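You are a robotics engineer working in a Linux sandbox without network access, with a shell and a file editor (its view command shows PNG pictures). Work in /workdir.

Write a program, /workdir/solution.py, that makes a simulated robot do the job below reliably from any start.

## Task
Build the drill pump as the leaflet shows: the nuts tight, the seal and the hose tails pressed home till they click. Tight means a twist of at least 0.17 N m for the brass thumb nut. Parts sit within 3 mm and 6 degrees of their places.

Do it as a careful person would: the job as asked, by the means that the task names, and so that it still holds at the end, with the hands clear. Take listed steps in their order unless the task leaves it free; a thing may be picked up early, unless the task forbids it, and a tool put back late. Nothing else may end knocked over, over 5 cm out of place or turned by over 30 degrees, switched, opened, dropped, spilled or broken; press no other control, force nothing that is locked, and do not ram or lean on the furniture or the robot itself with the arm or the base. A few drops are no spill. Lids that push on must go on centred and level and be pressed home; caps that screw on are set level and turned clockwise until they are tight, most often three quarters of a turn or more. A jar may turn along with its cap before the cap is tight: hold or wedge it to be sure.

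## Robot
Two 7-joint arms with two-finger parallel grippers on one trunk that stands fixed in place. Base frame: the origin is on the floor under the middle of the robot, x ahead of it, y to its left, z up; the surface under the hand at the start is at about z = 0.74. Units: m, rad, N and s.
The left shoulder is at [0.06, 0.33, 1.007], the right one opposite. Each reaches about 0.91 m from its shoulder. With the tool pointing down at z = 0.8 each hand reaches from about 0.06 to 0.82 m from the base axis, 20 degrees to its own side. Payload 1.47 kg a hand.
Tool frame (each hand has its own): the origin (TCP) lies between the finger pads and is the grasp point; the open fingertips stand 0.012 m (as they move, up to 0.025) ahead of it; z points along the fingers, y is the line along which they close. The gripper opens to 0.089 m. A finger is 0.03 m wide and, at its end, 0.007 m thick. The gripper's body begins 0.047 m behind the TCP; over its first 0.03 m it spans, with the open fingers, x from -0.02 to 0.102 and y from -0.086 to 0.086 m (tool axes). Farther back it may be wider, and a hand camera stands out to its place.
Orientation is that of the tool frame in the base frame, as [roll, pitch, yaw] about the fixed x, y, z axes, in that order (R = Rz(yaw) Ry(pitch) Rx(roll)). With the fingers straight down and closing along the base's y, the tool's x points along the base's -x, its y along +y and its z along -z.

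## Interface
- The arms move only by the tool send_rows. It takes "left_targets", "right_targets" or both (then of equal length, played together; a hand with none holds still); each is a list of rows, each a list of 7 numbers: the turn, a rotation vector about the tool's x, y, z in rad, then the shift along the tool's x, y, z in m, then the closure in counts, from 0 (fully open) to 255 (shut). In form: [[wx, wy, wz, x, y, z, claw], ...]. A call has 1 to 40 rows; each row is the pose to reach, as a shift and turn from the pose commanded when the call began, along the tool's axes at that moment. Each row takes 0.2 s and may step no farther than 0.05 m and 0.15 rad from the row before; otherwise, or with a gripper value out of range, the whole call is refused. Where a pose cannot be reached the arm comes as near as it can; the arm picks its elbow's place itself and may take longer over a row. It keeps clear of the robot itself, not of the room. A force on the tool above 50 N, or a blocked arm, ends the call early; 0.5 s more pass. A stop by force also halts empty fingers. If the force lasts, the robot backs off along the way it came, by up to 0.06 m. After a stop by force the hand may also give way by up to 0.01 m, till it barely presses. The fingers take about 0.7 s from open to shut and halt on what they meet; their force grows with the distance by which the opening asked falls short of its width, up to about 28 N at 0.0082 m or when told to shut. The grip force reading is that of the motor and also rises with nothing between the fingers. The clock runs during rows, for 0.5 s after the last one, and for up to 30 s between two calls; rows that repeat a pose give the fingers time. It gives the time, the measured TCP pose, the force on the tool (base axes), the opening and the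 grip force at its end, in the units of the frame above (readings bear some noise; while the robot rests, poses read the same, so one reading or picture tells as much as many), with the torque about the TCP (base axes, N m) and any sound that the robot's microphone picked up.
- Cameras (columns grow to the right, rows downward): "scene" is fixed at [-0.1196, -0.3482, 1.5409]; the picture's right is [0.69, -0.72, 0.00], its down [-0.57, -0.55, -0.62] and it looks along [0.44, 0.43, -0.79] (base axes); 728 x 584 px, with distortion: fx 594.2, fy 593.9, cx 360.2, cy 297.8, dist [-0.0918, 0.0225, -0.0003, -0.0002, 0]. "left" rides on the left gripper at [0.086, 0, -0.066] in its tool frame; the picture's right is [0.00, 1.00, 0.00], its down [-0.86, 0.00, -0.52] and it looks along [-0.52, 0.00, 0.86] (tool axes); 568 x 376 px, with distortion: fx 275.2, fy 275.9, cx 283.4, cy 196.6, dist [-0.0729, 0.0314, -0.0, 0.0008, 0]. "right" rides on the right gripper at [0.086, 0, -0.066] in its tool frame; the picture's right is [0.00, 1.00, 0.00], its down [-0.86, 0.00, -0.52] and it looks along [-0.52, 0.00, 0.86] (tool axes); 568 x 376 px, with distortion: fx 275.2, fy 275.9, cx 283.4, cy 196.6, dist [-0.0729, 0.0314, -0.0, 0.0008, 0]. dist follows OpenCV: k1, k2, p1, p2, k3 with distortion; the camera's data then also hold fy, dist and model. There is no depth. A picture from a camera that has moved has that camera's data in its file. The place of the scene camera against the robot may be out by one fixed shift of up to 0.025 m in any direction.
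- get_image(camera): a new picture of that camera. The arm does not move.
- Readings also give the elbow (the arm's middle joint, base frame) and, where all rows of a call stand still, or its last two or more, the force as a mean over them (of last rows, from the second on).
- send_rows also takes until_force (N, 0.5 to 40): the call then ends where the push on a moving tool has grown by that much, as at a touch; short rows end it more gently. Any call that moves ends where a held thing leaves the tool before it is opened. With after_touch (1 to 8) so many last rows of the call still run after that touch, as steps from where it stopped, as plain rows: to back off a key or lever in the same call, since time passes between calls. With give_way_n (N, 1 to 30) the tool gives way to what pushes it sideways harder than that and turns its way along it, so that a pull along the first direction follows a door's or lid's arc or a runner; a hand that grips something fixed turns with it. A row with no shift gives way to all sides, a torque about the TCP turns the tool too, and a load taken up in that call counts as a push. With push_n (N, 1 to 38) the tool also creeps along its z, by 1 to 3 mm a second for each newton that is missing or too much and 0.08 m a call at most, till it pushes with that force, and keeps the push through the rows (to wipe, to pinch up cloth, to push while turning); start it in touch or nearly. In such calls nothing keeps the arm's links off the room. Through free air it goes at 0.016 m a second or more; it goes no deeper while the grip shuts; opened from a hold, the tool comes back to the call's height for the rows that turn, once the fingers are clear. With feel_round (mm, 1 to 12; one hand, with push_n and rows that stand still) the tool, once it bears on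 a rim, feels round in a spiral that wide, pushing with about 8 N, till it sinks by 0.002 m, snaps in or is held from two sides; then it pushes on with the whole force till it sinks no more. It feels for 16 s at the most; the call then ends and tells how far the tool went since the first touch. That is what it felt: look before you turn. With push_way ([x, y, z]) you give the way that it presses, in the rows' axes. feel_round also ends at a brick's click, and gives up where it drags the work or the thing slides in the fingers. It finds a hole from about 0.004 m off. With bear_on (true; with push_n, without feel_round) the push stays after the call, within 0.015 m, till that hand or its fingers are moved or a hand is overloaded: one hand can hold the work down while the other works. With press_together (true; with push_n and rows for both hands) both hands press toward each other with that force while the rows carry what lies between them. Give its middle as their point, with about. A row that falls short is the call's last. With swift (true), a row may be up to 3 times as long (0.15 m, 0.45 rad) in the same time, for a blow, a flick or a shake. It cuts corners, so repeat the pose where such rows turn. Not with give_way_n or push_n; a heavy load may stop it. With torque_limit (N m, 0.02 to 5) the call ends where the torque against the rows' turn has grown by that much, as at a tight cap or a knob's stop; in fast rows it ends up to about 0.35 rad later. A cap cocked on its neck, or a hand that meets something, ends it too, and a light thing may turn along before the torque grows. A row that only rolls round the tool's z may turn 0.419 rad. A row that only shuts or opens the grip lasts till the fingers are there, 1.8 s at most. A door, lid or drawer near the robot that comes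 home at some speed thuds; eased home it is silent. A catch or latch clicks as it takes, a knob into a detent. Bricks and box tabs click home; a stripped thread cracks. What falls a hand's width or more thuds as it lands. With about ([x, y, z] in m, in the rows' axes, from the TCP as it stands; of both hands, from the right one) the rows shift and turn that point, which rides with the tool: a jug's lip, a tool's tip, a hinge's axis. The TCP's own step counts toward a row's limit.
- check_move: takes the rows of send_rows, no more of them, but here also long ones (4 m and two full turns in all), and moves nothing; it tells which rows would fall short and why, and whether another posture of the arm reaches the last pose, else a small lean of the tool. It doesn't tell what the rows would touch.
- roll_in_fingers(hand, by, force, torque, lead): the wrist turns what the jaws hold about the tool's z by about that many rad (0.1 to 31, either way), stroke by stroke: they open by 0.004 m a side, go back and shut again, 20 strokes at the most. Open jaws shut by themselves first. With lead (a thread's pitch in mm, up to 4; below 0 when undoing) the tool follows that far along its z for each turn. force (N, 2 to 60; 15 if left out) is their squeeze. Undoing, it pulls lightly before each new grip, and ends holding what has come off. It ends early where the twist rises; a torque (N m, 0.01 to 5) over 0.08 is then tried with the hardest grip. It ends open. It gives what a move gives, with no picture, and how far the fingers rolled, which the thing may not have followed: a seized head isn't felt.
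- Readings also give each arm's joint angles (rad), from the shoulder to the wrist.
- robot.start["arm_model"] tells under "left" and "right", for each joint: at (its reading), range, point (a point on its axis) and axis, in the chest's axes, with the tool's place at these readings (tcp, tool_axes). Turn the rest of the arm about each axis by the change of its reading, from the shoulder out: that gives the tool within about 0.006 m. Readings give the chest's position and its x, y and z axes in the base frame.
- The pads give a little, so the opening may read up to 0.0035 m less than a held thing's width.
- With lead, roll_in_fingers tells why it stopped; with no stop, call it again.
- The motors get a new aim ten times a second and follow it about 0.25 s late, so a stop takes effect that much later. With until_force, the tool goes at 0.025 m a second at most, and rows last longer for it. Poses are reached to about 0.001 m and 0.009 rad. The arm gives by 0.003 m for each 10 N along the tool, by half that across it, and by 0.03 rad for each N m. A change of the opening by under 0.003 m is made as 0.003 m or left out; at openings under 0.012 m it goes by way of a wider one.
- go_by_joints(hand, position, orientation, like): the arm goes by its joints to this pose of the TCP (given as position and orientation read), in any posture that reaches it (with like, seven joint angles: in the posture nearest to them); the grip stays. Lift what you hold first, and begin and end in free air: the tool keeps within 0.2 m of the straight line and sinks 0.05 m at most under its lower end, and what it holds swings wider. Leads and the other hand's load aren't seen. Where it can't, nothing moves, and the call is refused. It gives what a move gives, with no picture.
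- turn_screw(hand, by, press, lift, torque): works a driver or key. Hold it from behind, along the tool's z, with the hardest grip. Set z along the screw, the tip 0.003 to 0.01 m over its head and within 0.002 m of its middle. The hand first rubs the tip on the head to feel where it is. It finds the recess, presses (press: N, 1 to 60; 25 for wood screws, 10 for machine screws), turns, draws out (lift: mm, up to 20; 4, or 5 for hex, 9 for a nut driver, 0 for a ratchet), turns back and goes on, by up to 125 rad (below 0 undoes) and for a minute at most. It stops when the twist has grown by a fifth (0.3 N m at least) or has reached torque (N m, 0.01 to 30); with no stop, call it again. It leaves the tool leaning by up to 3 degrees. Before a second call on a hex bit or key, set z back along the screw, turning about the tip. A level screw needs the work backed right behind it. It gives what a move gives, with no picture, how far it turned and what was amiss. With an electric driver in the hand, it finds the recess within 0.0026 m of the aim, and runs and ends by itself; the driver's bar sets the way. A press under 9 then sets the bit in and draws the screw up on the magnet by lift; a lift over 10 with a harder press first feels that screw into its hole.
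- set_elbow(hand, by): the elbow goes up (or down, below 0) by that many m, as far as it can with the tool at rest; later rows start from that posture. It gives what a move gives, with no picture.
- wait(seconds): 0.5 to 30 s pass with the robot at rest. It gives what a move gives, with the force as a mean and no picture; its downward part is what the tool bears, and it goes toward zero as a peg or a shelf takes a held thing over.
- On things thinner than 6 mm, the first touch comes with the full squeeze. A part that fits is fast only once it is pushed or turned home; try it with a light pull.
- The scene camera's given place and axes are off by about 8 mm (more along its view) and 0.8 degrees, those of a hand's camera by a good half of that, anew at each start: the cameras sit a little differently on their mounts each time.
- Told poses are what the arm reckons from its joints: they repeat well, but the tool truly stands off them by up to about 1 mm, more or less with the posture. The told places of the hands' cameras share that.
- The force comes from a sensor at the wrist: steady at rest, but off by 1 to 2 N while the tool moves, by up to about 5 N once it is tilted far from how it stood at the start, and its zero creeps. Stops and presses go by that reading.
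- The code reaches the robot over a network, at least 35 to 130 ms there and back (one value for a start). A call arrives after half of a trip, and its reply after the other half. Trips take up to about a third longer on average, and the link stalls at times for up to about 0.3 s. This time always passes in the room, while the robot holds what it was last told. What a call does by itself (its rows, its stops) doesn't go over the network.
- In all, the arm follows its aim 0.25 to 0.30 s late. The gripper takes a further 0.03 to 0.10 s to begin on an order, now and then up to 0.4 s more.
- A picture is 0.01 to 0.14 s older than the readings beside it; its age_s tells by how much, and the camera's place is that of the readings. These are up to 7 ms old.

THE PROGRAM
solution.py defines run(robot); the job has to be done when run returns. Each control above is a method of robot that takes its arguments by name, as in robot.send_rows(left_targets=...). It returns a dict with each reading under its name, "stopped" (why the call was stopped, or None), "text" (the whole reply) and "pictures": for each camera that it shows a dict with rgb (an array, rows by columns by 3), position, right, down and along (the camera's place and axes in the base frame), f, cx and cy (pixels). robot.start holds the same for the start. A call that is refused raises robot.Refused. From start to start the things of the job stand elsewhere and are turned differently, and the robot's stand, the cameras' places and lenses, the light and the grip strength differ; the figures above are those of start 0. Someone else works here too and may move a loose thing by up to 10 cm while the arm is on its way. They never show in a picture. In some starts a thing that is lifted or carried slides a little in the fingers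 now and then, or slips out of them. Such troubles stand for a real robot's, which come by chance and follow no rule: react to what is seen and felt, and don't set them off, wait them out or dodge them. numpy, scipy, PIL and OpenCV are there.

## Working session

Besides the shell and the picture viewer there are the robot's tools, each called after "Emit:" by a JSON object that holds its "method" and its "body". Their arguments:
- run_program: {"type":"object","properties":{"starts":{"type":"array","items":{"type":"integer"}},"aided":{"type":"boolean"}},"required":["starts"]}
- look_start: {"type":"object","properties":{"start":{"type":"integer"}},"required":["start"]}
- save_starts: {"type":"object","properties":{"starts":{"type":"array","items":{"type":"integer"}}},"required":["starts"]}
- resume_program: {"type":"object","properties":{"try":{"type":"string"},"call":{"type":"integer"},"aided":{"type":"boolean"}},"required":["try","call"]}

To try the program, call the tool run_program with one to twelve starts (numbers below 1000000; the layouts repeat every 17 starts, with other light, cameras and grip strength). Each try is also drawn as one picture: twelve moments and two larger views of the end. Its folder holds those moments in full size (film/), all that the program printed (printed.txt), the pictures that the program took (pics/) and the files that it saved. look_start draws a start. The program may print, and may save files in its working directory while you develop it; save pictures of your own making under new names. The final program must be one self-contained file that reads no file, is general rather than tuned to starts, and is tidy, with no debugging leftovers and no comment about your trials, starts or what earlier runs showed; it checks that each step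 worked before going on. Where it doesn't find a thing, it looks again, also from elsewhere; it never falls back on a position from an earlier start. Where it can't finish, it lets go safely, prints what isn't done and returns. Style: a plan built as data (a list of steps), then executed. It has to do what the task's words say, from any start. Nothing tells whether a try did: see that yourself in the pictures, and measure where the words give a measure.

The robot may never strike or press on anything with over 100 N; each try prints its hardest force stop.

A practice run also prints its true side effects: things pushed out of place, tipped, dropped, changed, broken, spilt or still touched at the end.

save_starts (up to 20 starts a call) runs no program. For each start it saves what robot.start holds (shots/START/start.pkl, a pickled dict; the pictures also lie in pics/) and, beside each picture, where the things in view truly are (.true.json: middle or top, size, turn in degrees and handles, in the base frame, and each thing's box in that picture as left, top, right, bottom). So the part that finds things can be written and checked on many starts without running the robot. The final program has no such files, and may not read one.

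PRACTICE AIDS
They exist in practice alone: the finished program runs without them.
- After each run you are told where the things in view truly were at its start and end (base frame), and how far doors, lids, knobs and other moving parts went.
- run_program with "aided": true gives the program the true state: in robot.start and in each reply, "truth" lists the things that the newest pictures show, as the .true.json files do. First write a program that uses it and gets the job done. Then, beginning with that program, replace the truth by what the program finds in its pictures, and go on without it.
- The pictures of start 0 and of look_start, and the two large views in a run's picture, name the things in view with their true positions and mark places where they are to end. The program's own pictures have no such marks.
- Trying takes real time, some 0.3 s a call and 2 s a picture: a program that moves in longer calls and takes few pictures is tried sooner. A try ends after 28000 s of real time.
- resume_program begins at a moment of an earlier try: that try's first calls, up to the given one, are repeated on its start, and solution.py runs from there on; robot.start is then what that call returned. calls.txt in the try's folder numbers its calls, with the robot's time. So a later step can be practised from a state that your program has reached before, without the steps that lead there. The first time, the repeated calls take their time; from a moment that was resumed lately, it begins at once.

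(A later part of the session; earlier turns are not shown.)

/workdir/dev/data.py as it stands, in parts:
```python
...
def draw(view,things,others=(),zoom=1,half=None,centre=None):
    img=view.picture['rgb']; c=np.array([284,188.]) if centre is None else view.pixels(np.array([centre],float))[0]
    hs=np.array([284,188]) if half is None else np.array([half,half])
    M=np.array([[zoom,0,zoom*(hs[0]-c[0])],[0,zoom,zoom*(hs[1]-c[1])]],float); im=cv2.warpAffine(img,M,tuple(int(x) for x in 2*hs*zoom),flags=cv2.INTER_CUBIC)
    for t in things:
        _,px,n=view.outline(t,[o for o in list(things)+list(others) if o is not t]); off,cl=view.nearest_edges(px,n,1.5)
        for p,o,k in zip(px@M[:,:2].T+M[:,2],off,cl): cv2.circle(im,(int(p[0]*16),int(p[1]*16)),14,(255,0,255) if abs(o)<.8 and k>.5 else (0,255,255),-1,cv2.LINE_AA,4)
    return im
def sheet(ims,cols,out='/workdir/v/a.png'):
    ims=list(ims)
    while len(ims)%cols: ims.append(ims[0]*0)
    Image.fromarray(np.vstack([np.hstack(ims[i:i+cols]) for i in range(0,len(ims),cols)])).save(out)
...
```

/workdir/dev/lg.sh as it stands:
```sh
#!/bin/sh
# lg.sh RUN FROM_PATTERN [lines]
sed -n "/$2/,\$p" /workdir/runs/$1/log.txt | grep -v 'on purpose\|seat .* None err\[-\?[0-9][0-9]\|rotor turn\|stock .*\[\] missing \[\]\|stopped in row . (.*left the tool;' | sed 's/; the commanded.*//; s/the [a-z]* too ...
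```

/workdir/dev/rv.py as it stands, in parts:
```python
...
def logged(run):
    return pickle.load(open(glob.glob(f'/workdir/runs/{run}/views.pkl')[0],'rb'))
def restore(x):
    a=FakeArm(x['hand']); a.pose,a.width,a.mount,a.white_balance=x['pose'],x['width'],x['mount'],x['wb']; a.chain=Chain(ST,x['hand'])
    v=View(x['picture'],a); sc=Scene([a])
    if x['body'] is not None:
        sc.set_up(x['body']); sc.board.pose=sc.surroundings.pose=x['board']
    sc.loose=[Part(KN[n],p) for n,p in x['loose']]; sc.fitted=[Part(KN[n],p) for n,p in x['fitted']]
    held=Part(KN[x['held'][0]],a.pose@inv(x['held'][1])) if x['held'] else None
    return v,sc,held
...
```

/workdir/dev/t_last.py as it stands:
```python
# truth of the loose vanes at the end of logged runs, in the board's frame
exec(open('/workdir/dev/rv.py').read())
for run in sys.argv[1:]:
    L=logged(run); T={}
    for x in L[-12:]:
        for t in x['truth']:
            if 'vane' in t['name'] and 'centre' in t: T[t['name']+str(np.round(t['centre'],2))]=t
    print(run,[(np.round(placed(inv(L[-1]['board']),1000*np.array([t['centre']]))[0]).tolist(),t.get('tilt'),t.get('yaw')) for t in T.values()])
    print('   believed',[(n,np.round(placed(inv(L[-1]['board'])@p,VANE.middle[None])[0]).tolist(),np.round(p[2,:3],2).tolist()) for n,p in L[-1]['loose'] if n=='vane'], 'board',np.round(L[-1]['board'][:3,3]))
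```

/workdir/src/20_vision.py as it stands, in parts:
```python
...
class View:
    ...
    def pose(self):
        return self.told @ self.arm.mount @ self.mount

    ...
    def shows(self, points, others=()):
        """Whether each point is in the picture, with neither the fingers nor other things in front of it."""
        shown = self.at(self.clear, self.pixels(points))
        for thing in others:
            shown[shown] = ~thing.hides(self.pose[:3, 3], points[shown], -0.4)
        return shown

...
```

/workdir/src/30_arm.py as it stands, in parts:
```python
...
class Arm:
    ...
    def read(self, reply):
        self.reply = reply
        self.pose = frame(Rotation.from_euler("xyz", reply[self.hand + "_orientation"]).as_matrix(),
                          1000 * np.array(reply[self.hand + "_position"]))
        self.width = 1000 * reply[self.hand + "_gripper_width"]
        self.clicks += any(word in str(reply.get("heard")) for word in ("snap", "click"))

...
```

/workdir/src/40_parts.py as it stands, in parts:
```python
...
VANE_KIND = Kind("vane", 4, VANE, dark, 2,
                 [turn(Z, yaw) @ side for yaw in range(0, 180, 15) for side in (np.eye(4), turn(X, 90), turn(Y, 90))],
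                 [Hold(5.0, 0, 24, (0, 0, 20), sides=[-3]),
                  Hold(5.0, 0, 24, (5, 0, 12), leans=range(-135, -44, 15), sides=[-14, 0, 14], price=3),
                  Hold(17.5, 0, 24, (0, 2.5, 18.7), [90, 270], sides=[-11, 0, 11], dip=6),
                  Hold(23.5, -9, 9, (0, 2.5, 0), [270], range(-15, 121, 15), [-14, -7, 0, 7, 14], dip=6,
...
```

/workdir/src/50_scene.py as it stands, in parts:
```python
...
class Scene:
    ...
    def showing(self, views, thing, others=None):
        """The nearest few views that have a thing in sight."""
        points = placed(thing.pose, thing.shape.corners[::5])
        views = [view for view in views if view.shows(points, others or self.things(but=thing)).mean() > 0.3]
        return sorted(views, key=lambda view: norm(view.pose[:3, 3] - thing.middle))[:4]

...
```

Emit:
{"method": "run_program", "body": {"starts": [1,2,3,6,7,8], "aided": true}}

```text
start 1: the program ran to its end; ended at 1112 s after 470 calls; force stops 0; side effects: none; picture: runs/029_start1/film.png
truly, at the start (base frame, m): pump rotor middle [0.302, 0.107, 0.779], turned 17.0 degrees; pump vane middle [0.39, 0.32, 0.764], turned 0.0 degrees; pump vane middle [0.39, 0.275, 0.764], turned 0.0 degrees; pump vane middle [0.39, 0.23, 0.764], turned 0.0 degrees; pump vane middle [0.39, 0.185, 0.764], turned 0.0 degrees; pump gasket middle [0.577, -0.135, 0.763], turned -90.0 degrees; pump cover middle [0.625, 0.253, 0.763], turned -88.0 degrees; brass thumb nut middle [0.406, -0.169, 0.761], turned -110.0 degrees; brass thumb nut middle [0.67, -0.054, 0.751], turned 92.0 degrees; brass thumb nut middle [0.31, -0.157, 0.751], turned 87.0 degrees; shaft seal middle [0.664, 0.147, 0.754], turned -168.0 degrees; hose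 tail middle [0.334, -0.13, 0.764], turned -76.0 degrees; hose tail middle [0.304, -0.085, 0.752], turned -144.0 degrees; pump body middle [0.526, 0.07, 0.784], turned -90.0 degrees; pump parts board middle [0.49, 0.07, 0.753], turned -90.0 degrees; blue work t-shirt middle [0.549, 0.507, 0.79], its own corners (two of the hem, then the upper outer ends) [[0.506, 0.408, 0.746], [0.524, 0.44, 0.745], [0.589, 0.41, 0.774], [0.574, 0.41, 0.748]], the middle of its top edge [0.57, 0.566, 0.822], 12% lying open
truly, at the end (base frame, m): pump rotor middle [0.525, 0.07, 0.798], turned -89.0 degrees; pump vane middle [0.502, 0.07, 0.78], turned -2.0 degrees; pump vane middle [0.308, 0.239, 0.742], turned 30.0 degrees; pump vane middle [0.544, 0.07, 0.78], turned 2.0 degrees; pump vane middle [0.524, 0.09, 0.78], turned 91.0 degrees; pump gasket middle [0.577, -0.135, 0.763], turned -90.0 degrees; pump cover middle [0.625, 0.253, 0.763], turned -88.0 degrees; brass thumb nut middle [0.406, -0.169, 0.761], turned -110.0 degrees; brass thumb nut middle [0.67, -0.054, 0.751], turned 92.0 degrees; brass thumb nut middle [0.31, -0.157, 0.751], turned 87.0 degrees; shaft seal middle [0.664, 0.147, 0.754], turned -168.0 degrees; hose tail middle [0.334, -0.13, 0.764], turned -76.0 degrees; hose tail middle [0.304, -0.085, 0.752], turned -144.0 degrees
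slide vane 1 into its slot: dropped on purpose
slide vane 2 into its slot: dropped on purpose
slide vane 3 into its slot: dropped on purpose
slide vane 4 into its slot: the vane is hemmed in
slide vane 4 into its slot: the vane is hemmed in
slide vane 4 into its slot: the vane is hemmed in
slide vane 4 into its slot: the vane is hemmed in
slide vane 4 into its slot: the vane is hemmed in
slide vane 4 into its slot: the vane is hemmed in
slide vane 4 into its slot: the vane is hemmed in
slide vane 4 into its slot: the vane is hemmed in
slide vane 4 into its slot: the vane is hemmed in
slide vane 4 into its slot: the vane is hemmed in
Not done: slide vane 4 into its slot; take the hands away.
real 1344

start 2: the program ran to its end; ended at 726 s after 375 calls; force stops 0; side effects: none; picture: runs/029_start2/film.png
truly, at the start (base frame, m): pump rotor middle [0.439, 0.344, 0.791], turned 119.0 degrees; pump vane middle [0.29, 0.32, 0.764], turned 0.0 degrees; pump vane middle [0.29, 0.275, 0.764], turned 0.0 degrees; pump vane middle [0.29, 0.23, 0.764], turned 0.0 degrees; pump vane middle [0.29, 0.185, 0.764], turned 0.0 degrees; pump gasket middle [0.477, -0.135, 0.763], turned -90.0 degrees; pump cover middle [0.507, 0.231, 0.763], turned -94.0 degrees; brass thumb nut middle [0.208, -0.137, 0.751], turned -91.0 degrees; brass thumb nut middle [0.252, 0.135, 0.761], turned -30.0 degrees; brass thumb nut middle [0.247, 0.01, 0.761], turned -37.0 degrees; shaft seal middle [0.338, 0.334, 0.758], turned -77.0 degrees; hose tail middle [0.321, -0.192, 0.764], turned 75.0 degrees; hose tail middle [0.408, -0.055, 0.764], turned -99.0 degrees; blue work t-shirt middle [0.449, 0.506, 0.79], its own corners (two of the hem, then the upper outer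 ends) [[0.406, 0.408, 0.746], [0.425, 0.44, 0.745], [0.489, 0.41, 0.774], [0.474, 0.41, 0.748]], the middle of its top edge [0.47, 0.565, 0.822], 12% lying open; grey laundry tub middle [0.455, 0.51, 0.782], turned -90.0 degrees; pump body middle [0.426, 0.07, 0.784], turned -90.0 degrees
truly, at the end (base frame, m): pump rotor middle [0.425, 0.07, 0.798], turned 88.0 degrees; pump vane middle [0.425, 0.089, 0.78], turned 88.0 degrees; pump vane middle [0.443, 0.069, 0.78], turned -2.0 degrees; pump vane middle [0.402, 0.071, 0.78], turned -2.0 degrees; pump vane middle [0.424, 0.048, 0.78], turned 89.0 degrees; pump gasket middle [0.477, -0.135, 0.763], turned -90.0 degrees; pump cover middle [0.507, 0.232, 0.763], turned -94.0 degrees; brass thumb nut middle [0.208, -0.137, 0.751], turned -91.0 degrees; brass thumb nut middle [0.252, 0.135, 0.761], turned -30.0 degrees; brass thumb nut middle [0.247, 0.01, 0.761], turned -37.0 degrees; shaft seal middle [0.338, 0.334, 0.758], turned -77.0 degrees; hose tail middle [0.326, -0.195, 0.765], turned -14.0 degrees; hose tail middle [0.414, -0.054, 0.765], turned -10.0 degrees
slide vane 1 into its slot: dropped on purpose
slide vane 2 into its slot: dropped on purpose
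slide vane 3 into its slot: the fingers did not get the vane
slide vane 3 into its slot: dropped on purpose
slide vane 4 into its slot: dropped on purpose
The pump is built.
real 885

start 3: the program ran to its end; ended at 1069 s after 459 calls; force stops 0; side effects: none; picture: runs/029_start3/film.png
truly, at the start (base frame, m): pump rotor middle [0.332, 0.133, 0.791], turned 8.0 degrees; pump vane middle [0.39, 0.17, 0.764], turned 0.0 degrees; pump vane middle [0.39, 0.125, 0.764], turned 0.0 degrees; pump vane middle [0.39, 0.08, 0.764], turned 0.0 degrees; pump vane middle [0.39, 0.035, 0.764], turned 0.0 degrees; pump gasket middle [0.577, -0.285, 0.763], turned -90.0 degrees; pump cover middle [0.632, 0.129, 0.763], turned 130.0 degrees; brass thumb nut middle [0.613, -0.05, 0.761], turned 114.0 degrees; brass thumb nut middle [0.327, -0.24, 0.761], turned -120.0 degrees; brass thumb nut middle [0.327, -0.305, 0.761], turned -3.0 degrees; shaft seal middle [0.449, 0.202, 0.758], turned -30.0 degrees; hose tail middle [0.388, -0.085, 0.765], turned -22.0 degrees; hose tail middle [0.717, -0.243, 0.752], turned 14.0 degrees; pump body middle [0.526, -0.08, 0.784], turned -90.0 degrees; pump parts board middle [0.49, -0.08, 0.753], turned -90.0 degrees; earplug box middle [0.475, -0.465, 0.791], turned -98.0 degrees
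truly, at the end (base frame, m): pump rotor middle [0.525, -0.08, 0.798], turned 1.0 degrees; pump vane middle [0.502, -0.08, 0.78], turned -178.0 degrees; pump vane middle [0.525, -0.061, 0.78], turned 91.0 degrees; pump vane middle [0.544, -0.08, 0.78], turned 1.0 degrees; pump gasket middle [0.577, -0.285, 0.763], turned -90.0 degrees; pump cover middle [0.632, 0.129, 0.763], turned 130.0 degrees; brass thumb nut middle [0.613, -0.05, 0.761], turned 114.0 degrees; brass thumb nut middle [0.327, -0.24, 0.761], turned -120.0 degrees; brass thumb nut middle [0.327, -0.305, 0.761], turned -3.0 degrees; shaft seal middle [0.449, 0.202, 0.758], turned -30.0 degrees; hose tail middle [0.389, -0.083, 0.765], turned -22.0 degrees; hose tail middle [0.717, -0.243, 0.752], turned 14.0 degrees
slide vane 1 into its slot: dropped on purpose
slide vane 2 into its slot: dropped on purpose
slide vane 3 into its slot: dropped on purpose
slide vane 4 into its slot: the vane is hemmed in
slide vane 4 into its slot: the vane is hemmed in
slide vane 4 into its slot: the vane is hemmed in
slide vane 4 into its slot: the vane is hemmed in
slide vane 4 into its slot: the fingers did not get the vane
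slide vane 4 into its slot: the vane is hemmed in
slide vane 4 into its slot: the vane is hemmed in
slide vane 4 into its slot: the vane is hemmed in
slide vane 4 into its slot: the vane is hemmed in
slide vane 4 into its slot: the vane is hemmed in
Not done: slide vane 4 into its slot; take the hands away.
real 1393

start 6: the program ran to its end; ended at 885 s after 454 calls; force stops 0; side effects: none; picture: runs/029_start6/film.png
truly, at the start (base frame, m): pump rotor middle [0.328, 0.183, 0.791], turned 9.0 degrees; pump vane middle [0.39, 0.27, 0.764], turned 0.0 degrees; pump vane middle [0.39, 0.225, 0.764], turned 0.0 degrees; pump vane middle [0.39, 0.18, 0.764], turned 0.0 degrees; pump vane middle [0.39, 0.135, 0.764], turned 0.0 degrees; pump gasket middle [0.577, -0.185, 0.763], turned -90.0 degrees; pump cover middle [0.595, 0.262, 0.763], turned 143.0 degrees; brass thumb nut middle [0.651, -0.025, 0.761], turned 55.0 degrees; brass thumb nut middle [0.348, -0.22, 0.761], turned -90.0 degrees; brass thumb nut middle [0.384, -0.006, 0.761], turned 31.0 degrees; shaft seal middle [0.466, 0.295, 0.758], turned 163.0 degrees; hose tail middle [0.419, -0.076, 0.764], turned 1.0 degrees; hose tail middle [0.358, -0.068, 0.764], turned -116.0 degrees; pump body middle [0.526, 0.02, 0.784], turned -90.0 degrees; pump parts board middle [0.49, 0.02, 0.753], turned -90.0 degrees; blue work t-shirt middle [0.549, 0.457, 0.79], its own corners (two of the hem, then the upper outer ends) [[0.506, 0.358, 0.746], [0.524, 0.39, 0.745], [0.589, 0.36, 0.774], [0.574, 0.36, 0.748]], the middle of its top edge [0.57, 0.516, 0.822], 12% lying open
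truly, at the end (base frame, m): pump rotor middle [0.535, 0.021, 0.798], turned 4.0 degrees; pump vane middle [0.537, -0.001, 0.78], turned 92.0 degrees; pump vane middle [0.534, 0.04, 0.78], turned -86.0 degrees; pump vane middle [0.555, 0.022, 0.78], turned 3.0 degrees; pump vane middle [0.515, 0.02, 0.78], turned 4.0 degrees; pump gasket middle [0.577, -0.185, 0.763], turned -90.0 degrees; pump cover middle [0.595, 0.262, 0.763], turned 143.0 degrees; brass thumb nut middle [0.651, -0.025, 0.761], turned 55.0 degrees; brass thumb nut middle [0.348, -0.22, 0.761], turned -90.0 degrees; brass thumb nut middle [0.384, -0.006, 0.761], turned 31.0 degrees; shaft seal middle [0.466, 0.295, 0.758], turned 163.0 degrees; hose tail middle [0.416, -0.07, 0.765], turned 90.0 degrees; hose tail middle [0.365, -0.068, 0.765], turned -28.0 degrees
slide vane 1 into its slot: dropped on purpose
slide vane 1 into its slot: the left arm did not get through: stopped in row 6 (left hand): the held thing left the tool; the commanded pose is now the measured one
slide vane 1 into its slot: the right arm did not get through: stopped in row 6 (right hand): the held thing left the tool; the commanded pose is now the measured one
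slide vane 2 into its slot: dropped on purpose
slide vane 3 into its slot: dropped on purpose
slide vane 4 into its slot: the vane is hemmed in
slide vane 4 into its slot: dropped on purpose
The pump is built.
real 993

start 7: the program ran to its end; ended at 1226 s after 538 calls; force stops 0; side effects: none; picture: runs/029_start7/film.png
truly, at the start (base frame, m): pump rotor middle [0.284, 0.138, 0.791], turned 89.0 degrees; pump vane middle [0.34, 0.27, 0.764], turned 0.0 degrees; pump vane middle [0.34, 0.225, 0.764], turned 0.0 degrees; pump vane middle [0.34, 0.18, 0.764], turned 0.0 degrees; pump vane middle [0.34, 0.135, 0.764], turned 0.0 degrees; pump gasket middle [0.527, -0.185, 0.763], turned -90.0 degrees; pump cover middle [0.59, 0.199, 0.763], turned 125.0 degrees; brass thumb nut middle [0.359, 0.1, 0.761], turned -112.0 degrees; brass thumb nut middle [0.281, -0.173, 0.761], turned -2.0 degrees; brass thumb nut middle [0.339, -0.17, 0.761], turned 37.0 degrees; shaft seal middle [0.284, 0.308, 0.755], turned 22.0 degrees; hose tail middle [0.28, -0.064, 0.764], turned 99.0 degrees; hose tail middle [0.312, 0.027, 0.764], turned -80.0 degrees; pump body middle [0.476, 0.02, 0.784], turned -90.0 degrees; pump parts board middle [0.44, 0.02, 0.753], turned -90.0 degrees; earplug box middle [0.425, -0.365, 0.791], turned -98.0 degrees
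truly, at the end (base frame, m): pump rotor middle [0.475, 0.02, 0.798], turned 90.0 degrees; pump vane middle [0.476, 0.04, 0.78], turned -90.0 degrees; pump vane middle [0.342, 0.225, 0.766], turned 1.0 degrees; pump vane middle [0.454, 0.021, 0.78], turned 0.0 degrees; pump gasket middle [0.527, -0.185, 0.763], turned -90.0 degrees; pump cover middle [0.59, 0.199, 0.763], turned 125.0 degrees; brass thumb nut middle [0.359, 0.1, 0.761], turned -112.0 degrees; brass thumb nut middle [0.281, -0.173, 0.761], turned -2.0 degrees; brass thumb nut middle [0.339, -0.17, 0.761], turned 37.0 degrees; shaft seal middle [0.284, 0.308, 0.755], turned 22.0 degrees; hose tail middle [0.286, -0.064, 0.765], turned 15.0 degrees; hose tail middle [0.317, 0.029, 0.765], turned 5.0 degrees
slide vane 1 into its slot: dropped on purpose
slide vane 2 into its slot: dropped on purpose
slide vane 3 into its slot: no loose vane is in sight
slide vane 3 into its slot: no loose vane is in sight
slide vane 3 into its slot: the vane is hemmed in
slide vane 3 into its slot: dropped on purpose
slide vane 4 into its slot: the vane is hemmed in
slide vane 4 into its slot: the vane is hemmed in
slide vane 4 into its slot: the vane is hemmed in
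slide vane 4 into its slot: the vane is hemmed in
slide vane 4 into its slot: the vane is hemmed in
slide vane 4 into its slot: the vane is hemmed in
slide vane 4 into its slot: the vane is hemmed in
slide vane 4 into its slot: the vane is hemmed in
slide vane 4 into its slot: the vane is hemmed in
slide vane 4 into its slot: the vane is hemmed in
Not done: slide vane 4 into its slot; take the hands away.
real 1428

start 8: the program ran to its end; ended at 1209 s after 495 calls; force stops 0; side effects: vp vane2 on the floor; picture: runs/029_start8/film.png
truly, at the start (base frame, m): pump rotor middle [0.336, -0.012, 0.791], turned 114.0 degrees; pump vane middle [0.39, 0.27, 0.764], turned 0.0 degrees; pump vane middle [0.39, 0.225, 0.764], turned 0.0 degrees; pump vane middle [0.39, 0.18, 0.764], turned 0.0 degrees; pump vane middle [0.39, 0.135, 0.764], turned 0.0 degrees; pump gasket middle [0.577, -0.185, 0.763], turned -90.0 degrees; pump cover middle [0.588, 0.263, 0.763], turned 33.0 degrees; brass thumb nut middle [0.635, 0.0, 0.761], turned -8.0 degrees; brass thumb nut middle [0.428, -0.238, 0.761], turned 20.0 degrees; brass thumb nut middle [0.34, -0.229, 0.761], turned -151.0 degrees; shaft seal middle [0.627, 0.084, 0.758], turned -20.0 degrees; hose tail middle [0.369, 0.051, 0.765], turned -91.0 degrees; hose tail middle [0.703, -0.188, 0.752], turned 133.0 degrees; earplug box middle [0.475, -0.365, 0.791], turned -98.0 degrees; pump body middle [0.526, 0.02, 0.784], turned -90.0 degrees; pump parts board middle [0.49, 0.02, 0.753], turned -90.0 degrees
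truly, at the end (base frame, m): pump rotor middle [0.525, 0.02, 0.798], turned -90.0 degrees; pump vane middle [0.525, 0.04, 0.78], turned -90.0 degrees; pump vane middle [0.504, 0.02, 0.78], turned 180.0 degrees; pump vane middle [0.544, 0.02, 0.78], turned 0.0 degrees; pump gasket middle [0.577, -0.185, 0.763], turned -90.0 degrees; pump cover middle [0.588, 0.263, 0.763], turned 33.0 degrees; brass thumb nut middle [0.635, 0.0, 0.761], turned -8.0 degrees; brass thumb nut middle [0.428, -0.238, 0.761], turned 20.0 degrees; brass thumb nut middle [0.34, -0.229, 0.761], turned -151.0 degrees; shaft seal middle [0.627, 0.084, 0.758], turned -20.0 degrees; hose tail middle [0.371, 0.051, 0.765], turned -91.0 degrees; hose tail middle [0.703, -0.188, 0.752], turned 133.0 degrees
slide vane 1 into its slot: dropped on purpose
slide vane 2 into its slot: dropped on purpose
slide vane 3 into its slot: dropped on purpose
slide vane 4 into its slot: the vane is hemmed in
slide vane 4 into its slot: no loose vane is in sight
slide vane 4 into its slot: the vane is hemmed in
slide vane 4 into its slot: the vane is hemmed in
slide vane 4 into its slot: the vane is hemmed in
slide vane 4 into its slot: the vane is hemmed in
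slide vane 4 into its slot: the vane is hemmed in
slide vane 4 into its slot: the vane is hemmed in
slide vane 4 into its slot: the vane is hemmed in
slide vane 4 into its slot: the vane is hemmed in
Not done: slide vane 4 into its slot; take the hands away.
real 1410
```

```bash
cd /workdir; python dev/t_last.py 029_start1 029_start3 029_start7 029_start8; for s in 3 7; do echo "#### $s"; dev/lg.sh 029_start$s 'slide vane 3' 200 | grep -v 'grip m\|let go at.*w0.0\|let go at.*w4\|refused' | head -36; done
```

```text
029_start1 [([12.0, -1.0, 28.0], 0, -2.0), ([-182.0, 168.0, -10.0], 90, 30.0), ([54.0, -1.0, 28.0], 0, 2.0), ([34.0, 19.0, 28.0], 180, 91.0)]
   believed [('vane', [-178.0, -165.0, -3.0], [0.49, -0.85, -0.2])] board [490.  71. 752.]
029_start3 [([-505.0, 266.0, -705.0], 90, 84.0), ([12.0, -3.0, 27.0], 180, -178.0), ([35.0, 16.0, 27.0], 0, 91.0), ([54.0, -3.0, 27.0], 0, 1.0)]
   believed [('vane', [223.0, -156.0, -11.0], [0.57, 0.81, -0.14])] board [490. -77. 753.]
029_start7 [([36.0, 20.0, 28.0], 0, -90.0), ([-98.0, 205.0, 14.0], 49, 1.0), ([14.0, 1.0, 28.0], 180, 0.0), ([54.0, 0.0, 28.0], 0, -1.0)]
   believed [('vane', [-150.0, -95.0, 3.0], [0.55, 0.83, -0.11])] board [440.  20. 752.]
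029_start8 [([33.0, 19.0, 28.0], 0, -90.0), ([12.0, -1.0, 28.0], 0, 180.0), ([80.0, 355.0, -750.0], 90, 137.0), ([52.0, -1.0, 28.0], 0, 0.0)]
   believed [('vane', [-150.0, -255.0, 4.0], [0.22, 0.98, -0.0])] board [492.  21. 752.]
#### 3
== slide vane 3 into its slot (t299, real 364, v42)
pick vane right cost7.1 final=True part [389, 170, 752] tilt0.0 yaw0.1 tooltilt 0>0
v42 close vane True m0.53 moved[0, 0, -0][-0, -0, -0] err[-0, 0, 0]
t317 r  at [393, 176, 849] w12.7 heard: thud
DROPPED
stock [525, -78, 753] tilt0.0 yaw0.1 [('vane', 0.49)] missing []
pick vane left cost17.2 final=False part [388, 122, 764] tilt90.0 yaw-0.8 tooltilt 60>30
v53 close vane True m0.27 moved[0, -1, -0][-0, 0, 0] err[0, -1, 1]
t409 l until3 at [388, 109, 786] w25.6 FORCE
t423 l until3 at [389, -146, 788] w17.6 FORCE
pick vane left cost5.7 final=True part [389, -169, 776] tilt180.0 yaw0.0 tooltilt 0>0
v55 close vane True m0.71 moved[-4, -1, -30][-0, -180, 0] err[-3, -0, -5] tilt0/180
pick vane left cost5.7 final=True part [385, -170, 746] tilt0.0 yaw179.8 tooltilt 0>0
v56 close vane True m0.67 moved[-0, 0, -0][0, -0, 0] err[-3, -0, -5] tilt0/180
== slide vane 4 into its slot (t466, real 609, v59)
TROUBLE in put_in the vane is hemmed in w12.7
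TROUBLE in put_in the vane is hemmed in w88.3
stock [525, -79, 753] tilt0.0 yaw0.1 [('vane', 0.5)] missing []
TROUBLE in put_in the vane is hemmed in w88.8
TROUBLE in put_in the vane is hemmed in w88.3
pick vane right cost26.4 final=False part [620, -371, 763] tilt86.7 yaw96.0 tooltilt 34>30
v97 close vane True m0.16 moved[-6, -6, 0][-0, 0, -4] err[82, -298, -15] tilt87/0
pick vane right cost25.7 final=False part [614, -378, 763] tilt86.8 yaw92.3 tooltilt 49>15
v98 close vane True m0.16 moved[-0, 2, 0][0, 0, -1] err[82, -296, -15] tilt87/0
t761 r until3 at [625, -360, 780] w31.2 FORCE
TROUBLE in pick the fingers did not get the vane w0.0
TROUBLE in put_in the vane is hemmed in w88.8
TROUBLE in put_in the vane is hemmed in w88.8
TROUBLE in put_in the vane is hemmed in w88.8
stock [525, -78, 753] tilt0.1 yaw0.0 [('vane', 0.44)] missing []
TROUBLE in put_in the vane is hemmed in w88.8
TROUBLE in put_in the vane is hemmed in w88.8
#### 7
== slide vane 3 into its slot (t294, real 346, v42)
TROUBLE in put_in no loose vane is in sight w12.7
stock [475, 20, 752] tilt0.0 yaw-0.1 [] missing ['vane']
TROUBLE in put_in no loose vane is in sight w88.9
stock [475, 20, 752] tilt0.0 yaw-0.0 [] missing ['vane']
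pick vane right cost17.7 final=False part [321, 209, 763] tilt90.0 yaw-130.3 tooltilt 60>30
v62 close vane True m0.46 moved[0, -0, -2][-11, 19, 2] err[0, 0, -3] tilt98/90
TROUBLE in put_in the vane is hemmed in w25.5
pick vane right cost20.2 final=False part [321, 209, 763] tilt90.0 yaw-130.8 tooltilt 60>30
v73 close vane True m0.27 moved[0, -0, -0][-0, -0, 1] err[0, 0, 0]
t520 r until3 at [348, 187, 786] w25.5 FORCE
DROPPED
pick vane right cost27.7 final=False part [376, 152, 761] tilt90.0 yaw131.6 tooltilt 15>15
v84 close vane True m0.53 moved[-0, -0, -0][-0, -0, -1] err[0, 0, 0]
t617 r until3 at [373, 168, 785] w31.2 FORCE
t628 r until3 at [572, -107, 785] w23.7 FORCE
pick vane right cost18.8 final=False part [556, -105, 761] tilt90.0 yaw45.2 tooltilt 45>45
v86 close vane True m0.71 moved[0, 0, -0][0, -0, -1] err[-0, 0, 0]
pick vane left cost8.3 final=True part [490, 245, 750] tilt0.2 yaw-179.8 tooltilt 0>0
v88 close vane True m0.59 moved[-0, -0, 1][-0, 0, 1] err[-0, -0, 0] tilt0/180
== slide vane 4 into its slot (t731, real 958, v91)
TROUBLE in put_in the vane is hemmed in w12.7
TROUBLE in put_in the vane is hemmed in w88.4
TROUBLE in put_in the vane is hemmed in w88.9
TROUBLE in put_in the vane is hemmed in w88.4
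TROUBLE in put_in the vane is hemmed in w88.9
TROUBLE in put_in the vane is hemmed in w88.4
TROUBLE in put_in the vane is hemmed in w88.9
TROUBLE in put_in the vane is hemmed in w88.4
TROUBLE in put_in the vane is hemmed in w88.9
TROUBLE in put_in the vane is hemmed in w88.4
```

```bash
cd /workdir; cat dev/t_find.py; cat > dev/t_x.py <<'E'
exec(open('/workdir/dev/rv.py').read())
ims=[]
for run in('029_start1','029_start3','029_start7','029_start8'):
    L=logged(run); x=L[-1]; _,sc,_=restore(x); p=[p for p in sc.loose if p.kind is VANE_KIND][0]
    V=[restore(y)[0] for y in L[-10:]]
    for v in sc.showing(V,p): ims.append(draw(v,[p],zoom=4,half=30,centre=p.middle))
    while len(ims)%4: ims.append(ims[0]*0)
for run,c in(('029_start1',(308,239,742)),('029_start7',(342,225,766))):
    L=logged(run); V=[restore(y)[0] for y in L[-10:]]; c=np.array(c,float)
    V=sorted([v for v in V if v.shows(c[None]).all()],key=lambda v:norm(v.pose[:3,3]-c))[:4]
    ims+=[draw(v,[],zoom=4,half=30,centre=c) for v in V]
    while len(ims)%4: ims.append(ims[0]*0)
sheet(ims,8)
E
python dev/t_x.py
```

```text
# re-runs the logged surveys; prints parts that are misplaced
exec(open('/workdir/dev/rv.py').read())
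def surveys(L):
    out=[]; cur=[]
    for n,x in enumerate(L):
        if x['tag'] in('get_bearings','look_again') and len(cur)<(11 if x['tag']=='get_bearings' else 10): cur.append(n)
        else:
            if cur: out.append(cur)
            cur=[n] if x['tag']=='look_again' else []
    return out+[cur]*bool(cur)
def rebuild(L,ns):
    last=L[min(ns[-1]+1,len(L)-1)]; arms={}
    for h in('left','right'):
        y=next((y for y in L[11:] if y['hand']==h),None)
        if y is None: return None
        a=arms[h]=FakeArm(h); a.mount,a.white_balance,a.chain=y['mount'],y['wb'],Chain(ST,h)
    V=[]; T=[]
    for n in ns:
        x=L[n]; a=arms[x['hand']]; a.pose,a.width=x['pose'],x['width']; V.append(View(x['picture'],a))
        for t in x['truth']:
            if 'centre' in t and not any(u['name']==t['name'] and norm(np.subtract(u['centre'],t['centre']))<.015 for u in T): T.append(t)
    sc=Scene(list(arms.values())); sc.set_up(last['body']); sc.board.pose=sc.surroundings.pose=last['board']
    sc.fitted=[Part(KN[k],p) for k,p in last['fitted']]
    return sc,V,T
def report(sc,T):
    line=''
    for p in sc.loose:
        c=placed(p.pose,np.array([[0,0,p.shape.middle[2]]]))[0]; t=min((t for t in T if p.kind.name in t['name']),key=lambda t:norm(1000*np.array(t['centre'])-c),default=None)
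        if t is None: line+=f' [{p.kind.name} untold]'; continue
        d=norm(1000*np.array(t['centre'])-c); tilt=angle_between(p.pose[:3,2],Z)
        if d>(10 if p.kind in(COVER_KIND,GASKET_KIND) else 4.5) or abs(tilt-t['tilt'])>10: line+=f" [{p.kind.name[-5:]} d{d:.0f} tilt{tilt:.0f}/{t['tilt']} m{p.merit:.2f}]"
    return line+''.join(' MISSING '+k.name for k in KINDS if sc.missing(k))
if sys.argv[0].endswith('t_find.py'):
  for run in sorted(sum((glob.glob('/workdir/runs/'+a+'*') for a in sys.argv[1:]),[])):
    L=logged(run.split('/')[-1])
    for ns in surveys(L)[:int(os.environ.get('N',3))]:
        r=rebuild(L,ns)
        if r is None: continue
        sc,V,T=r; t0=time.time(); sc.find_pump(V); sc.take_stock(V,12)
        print(run[-11:],ns[0],report(sc,T),'%.0fs'%(time.time()-t0),flush=True)
```

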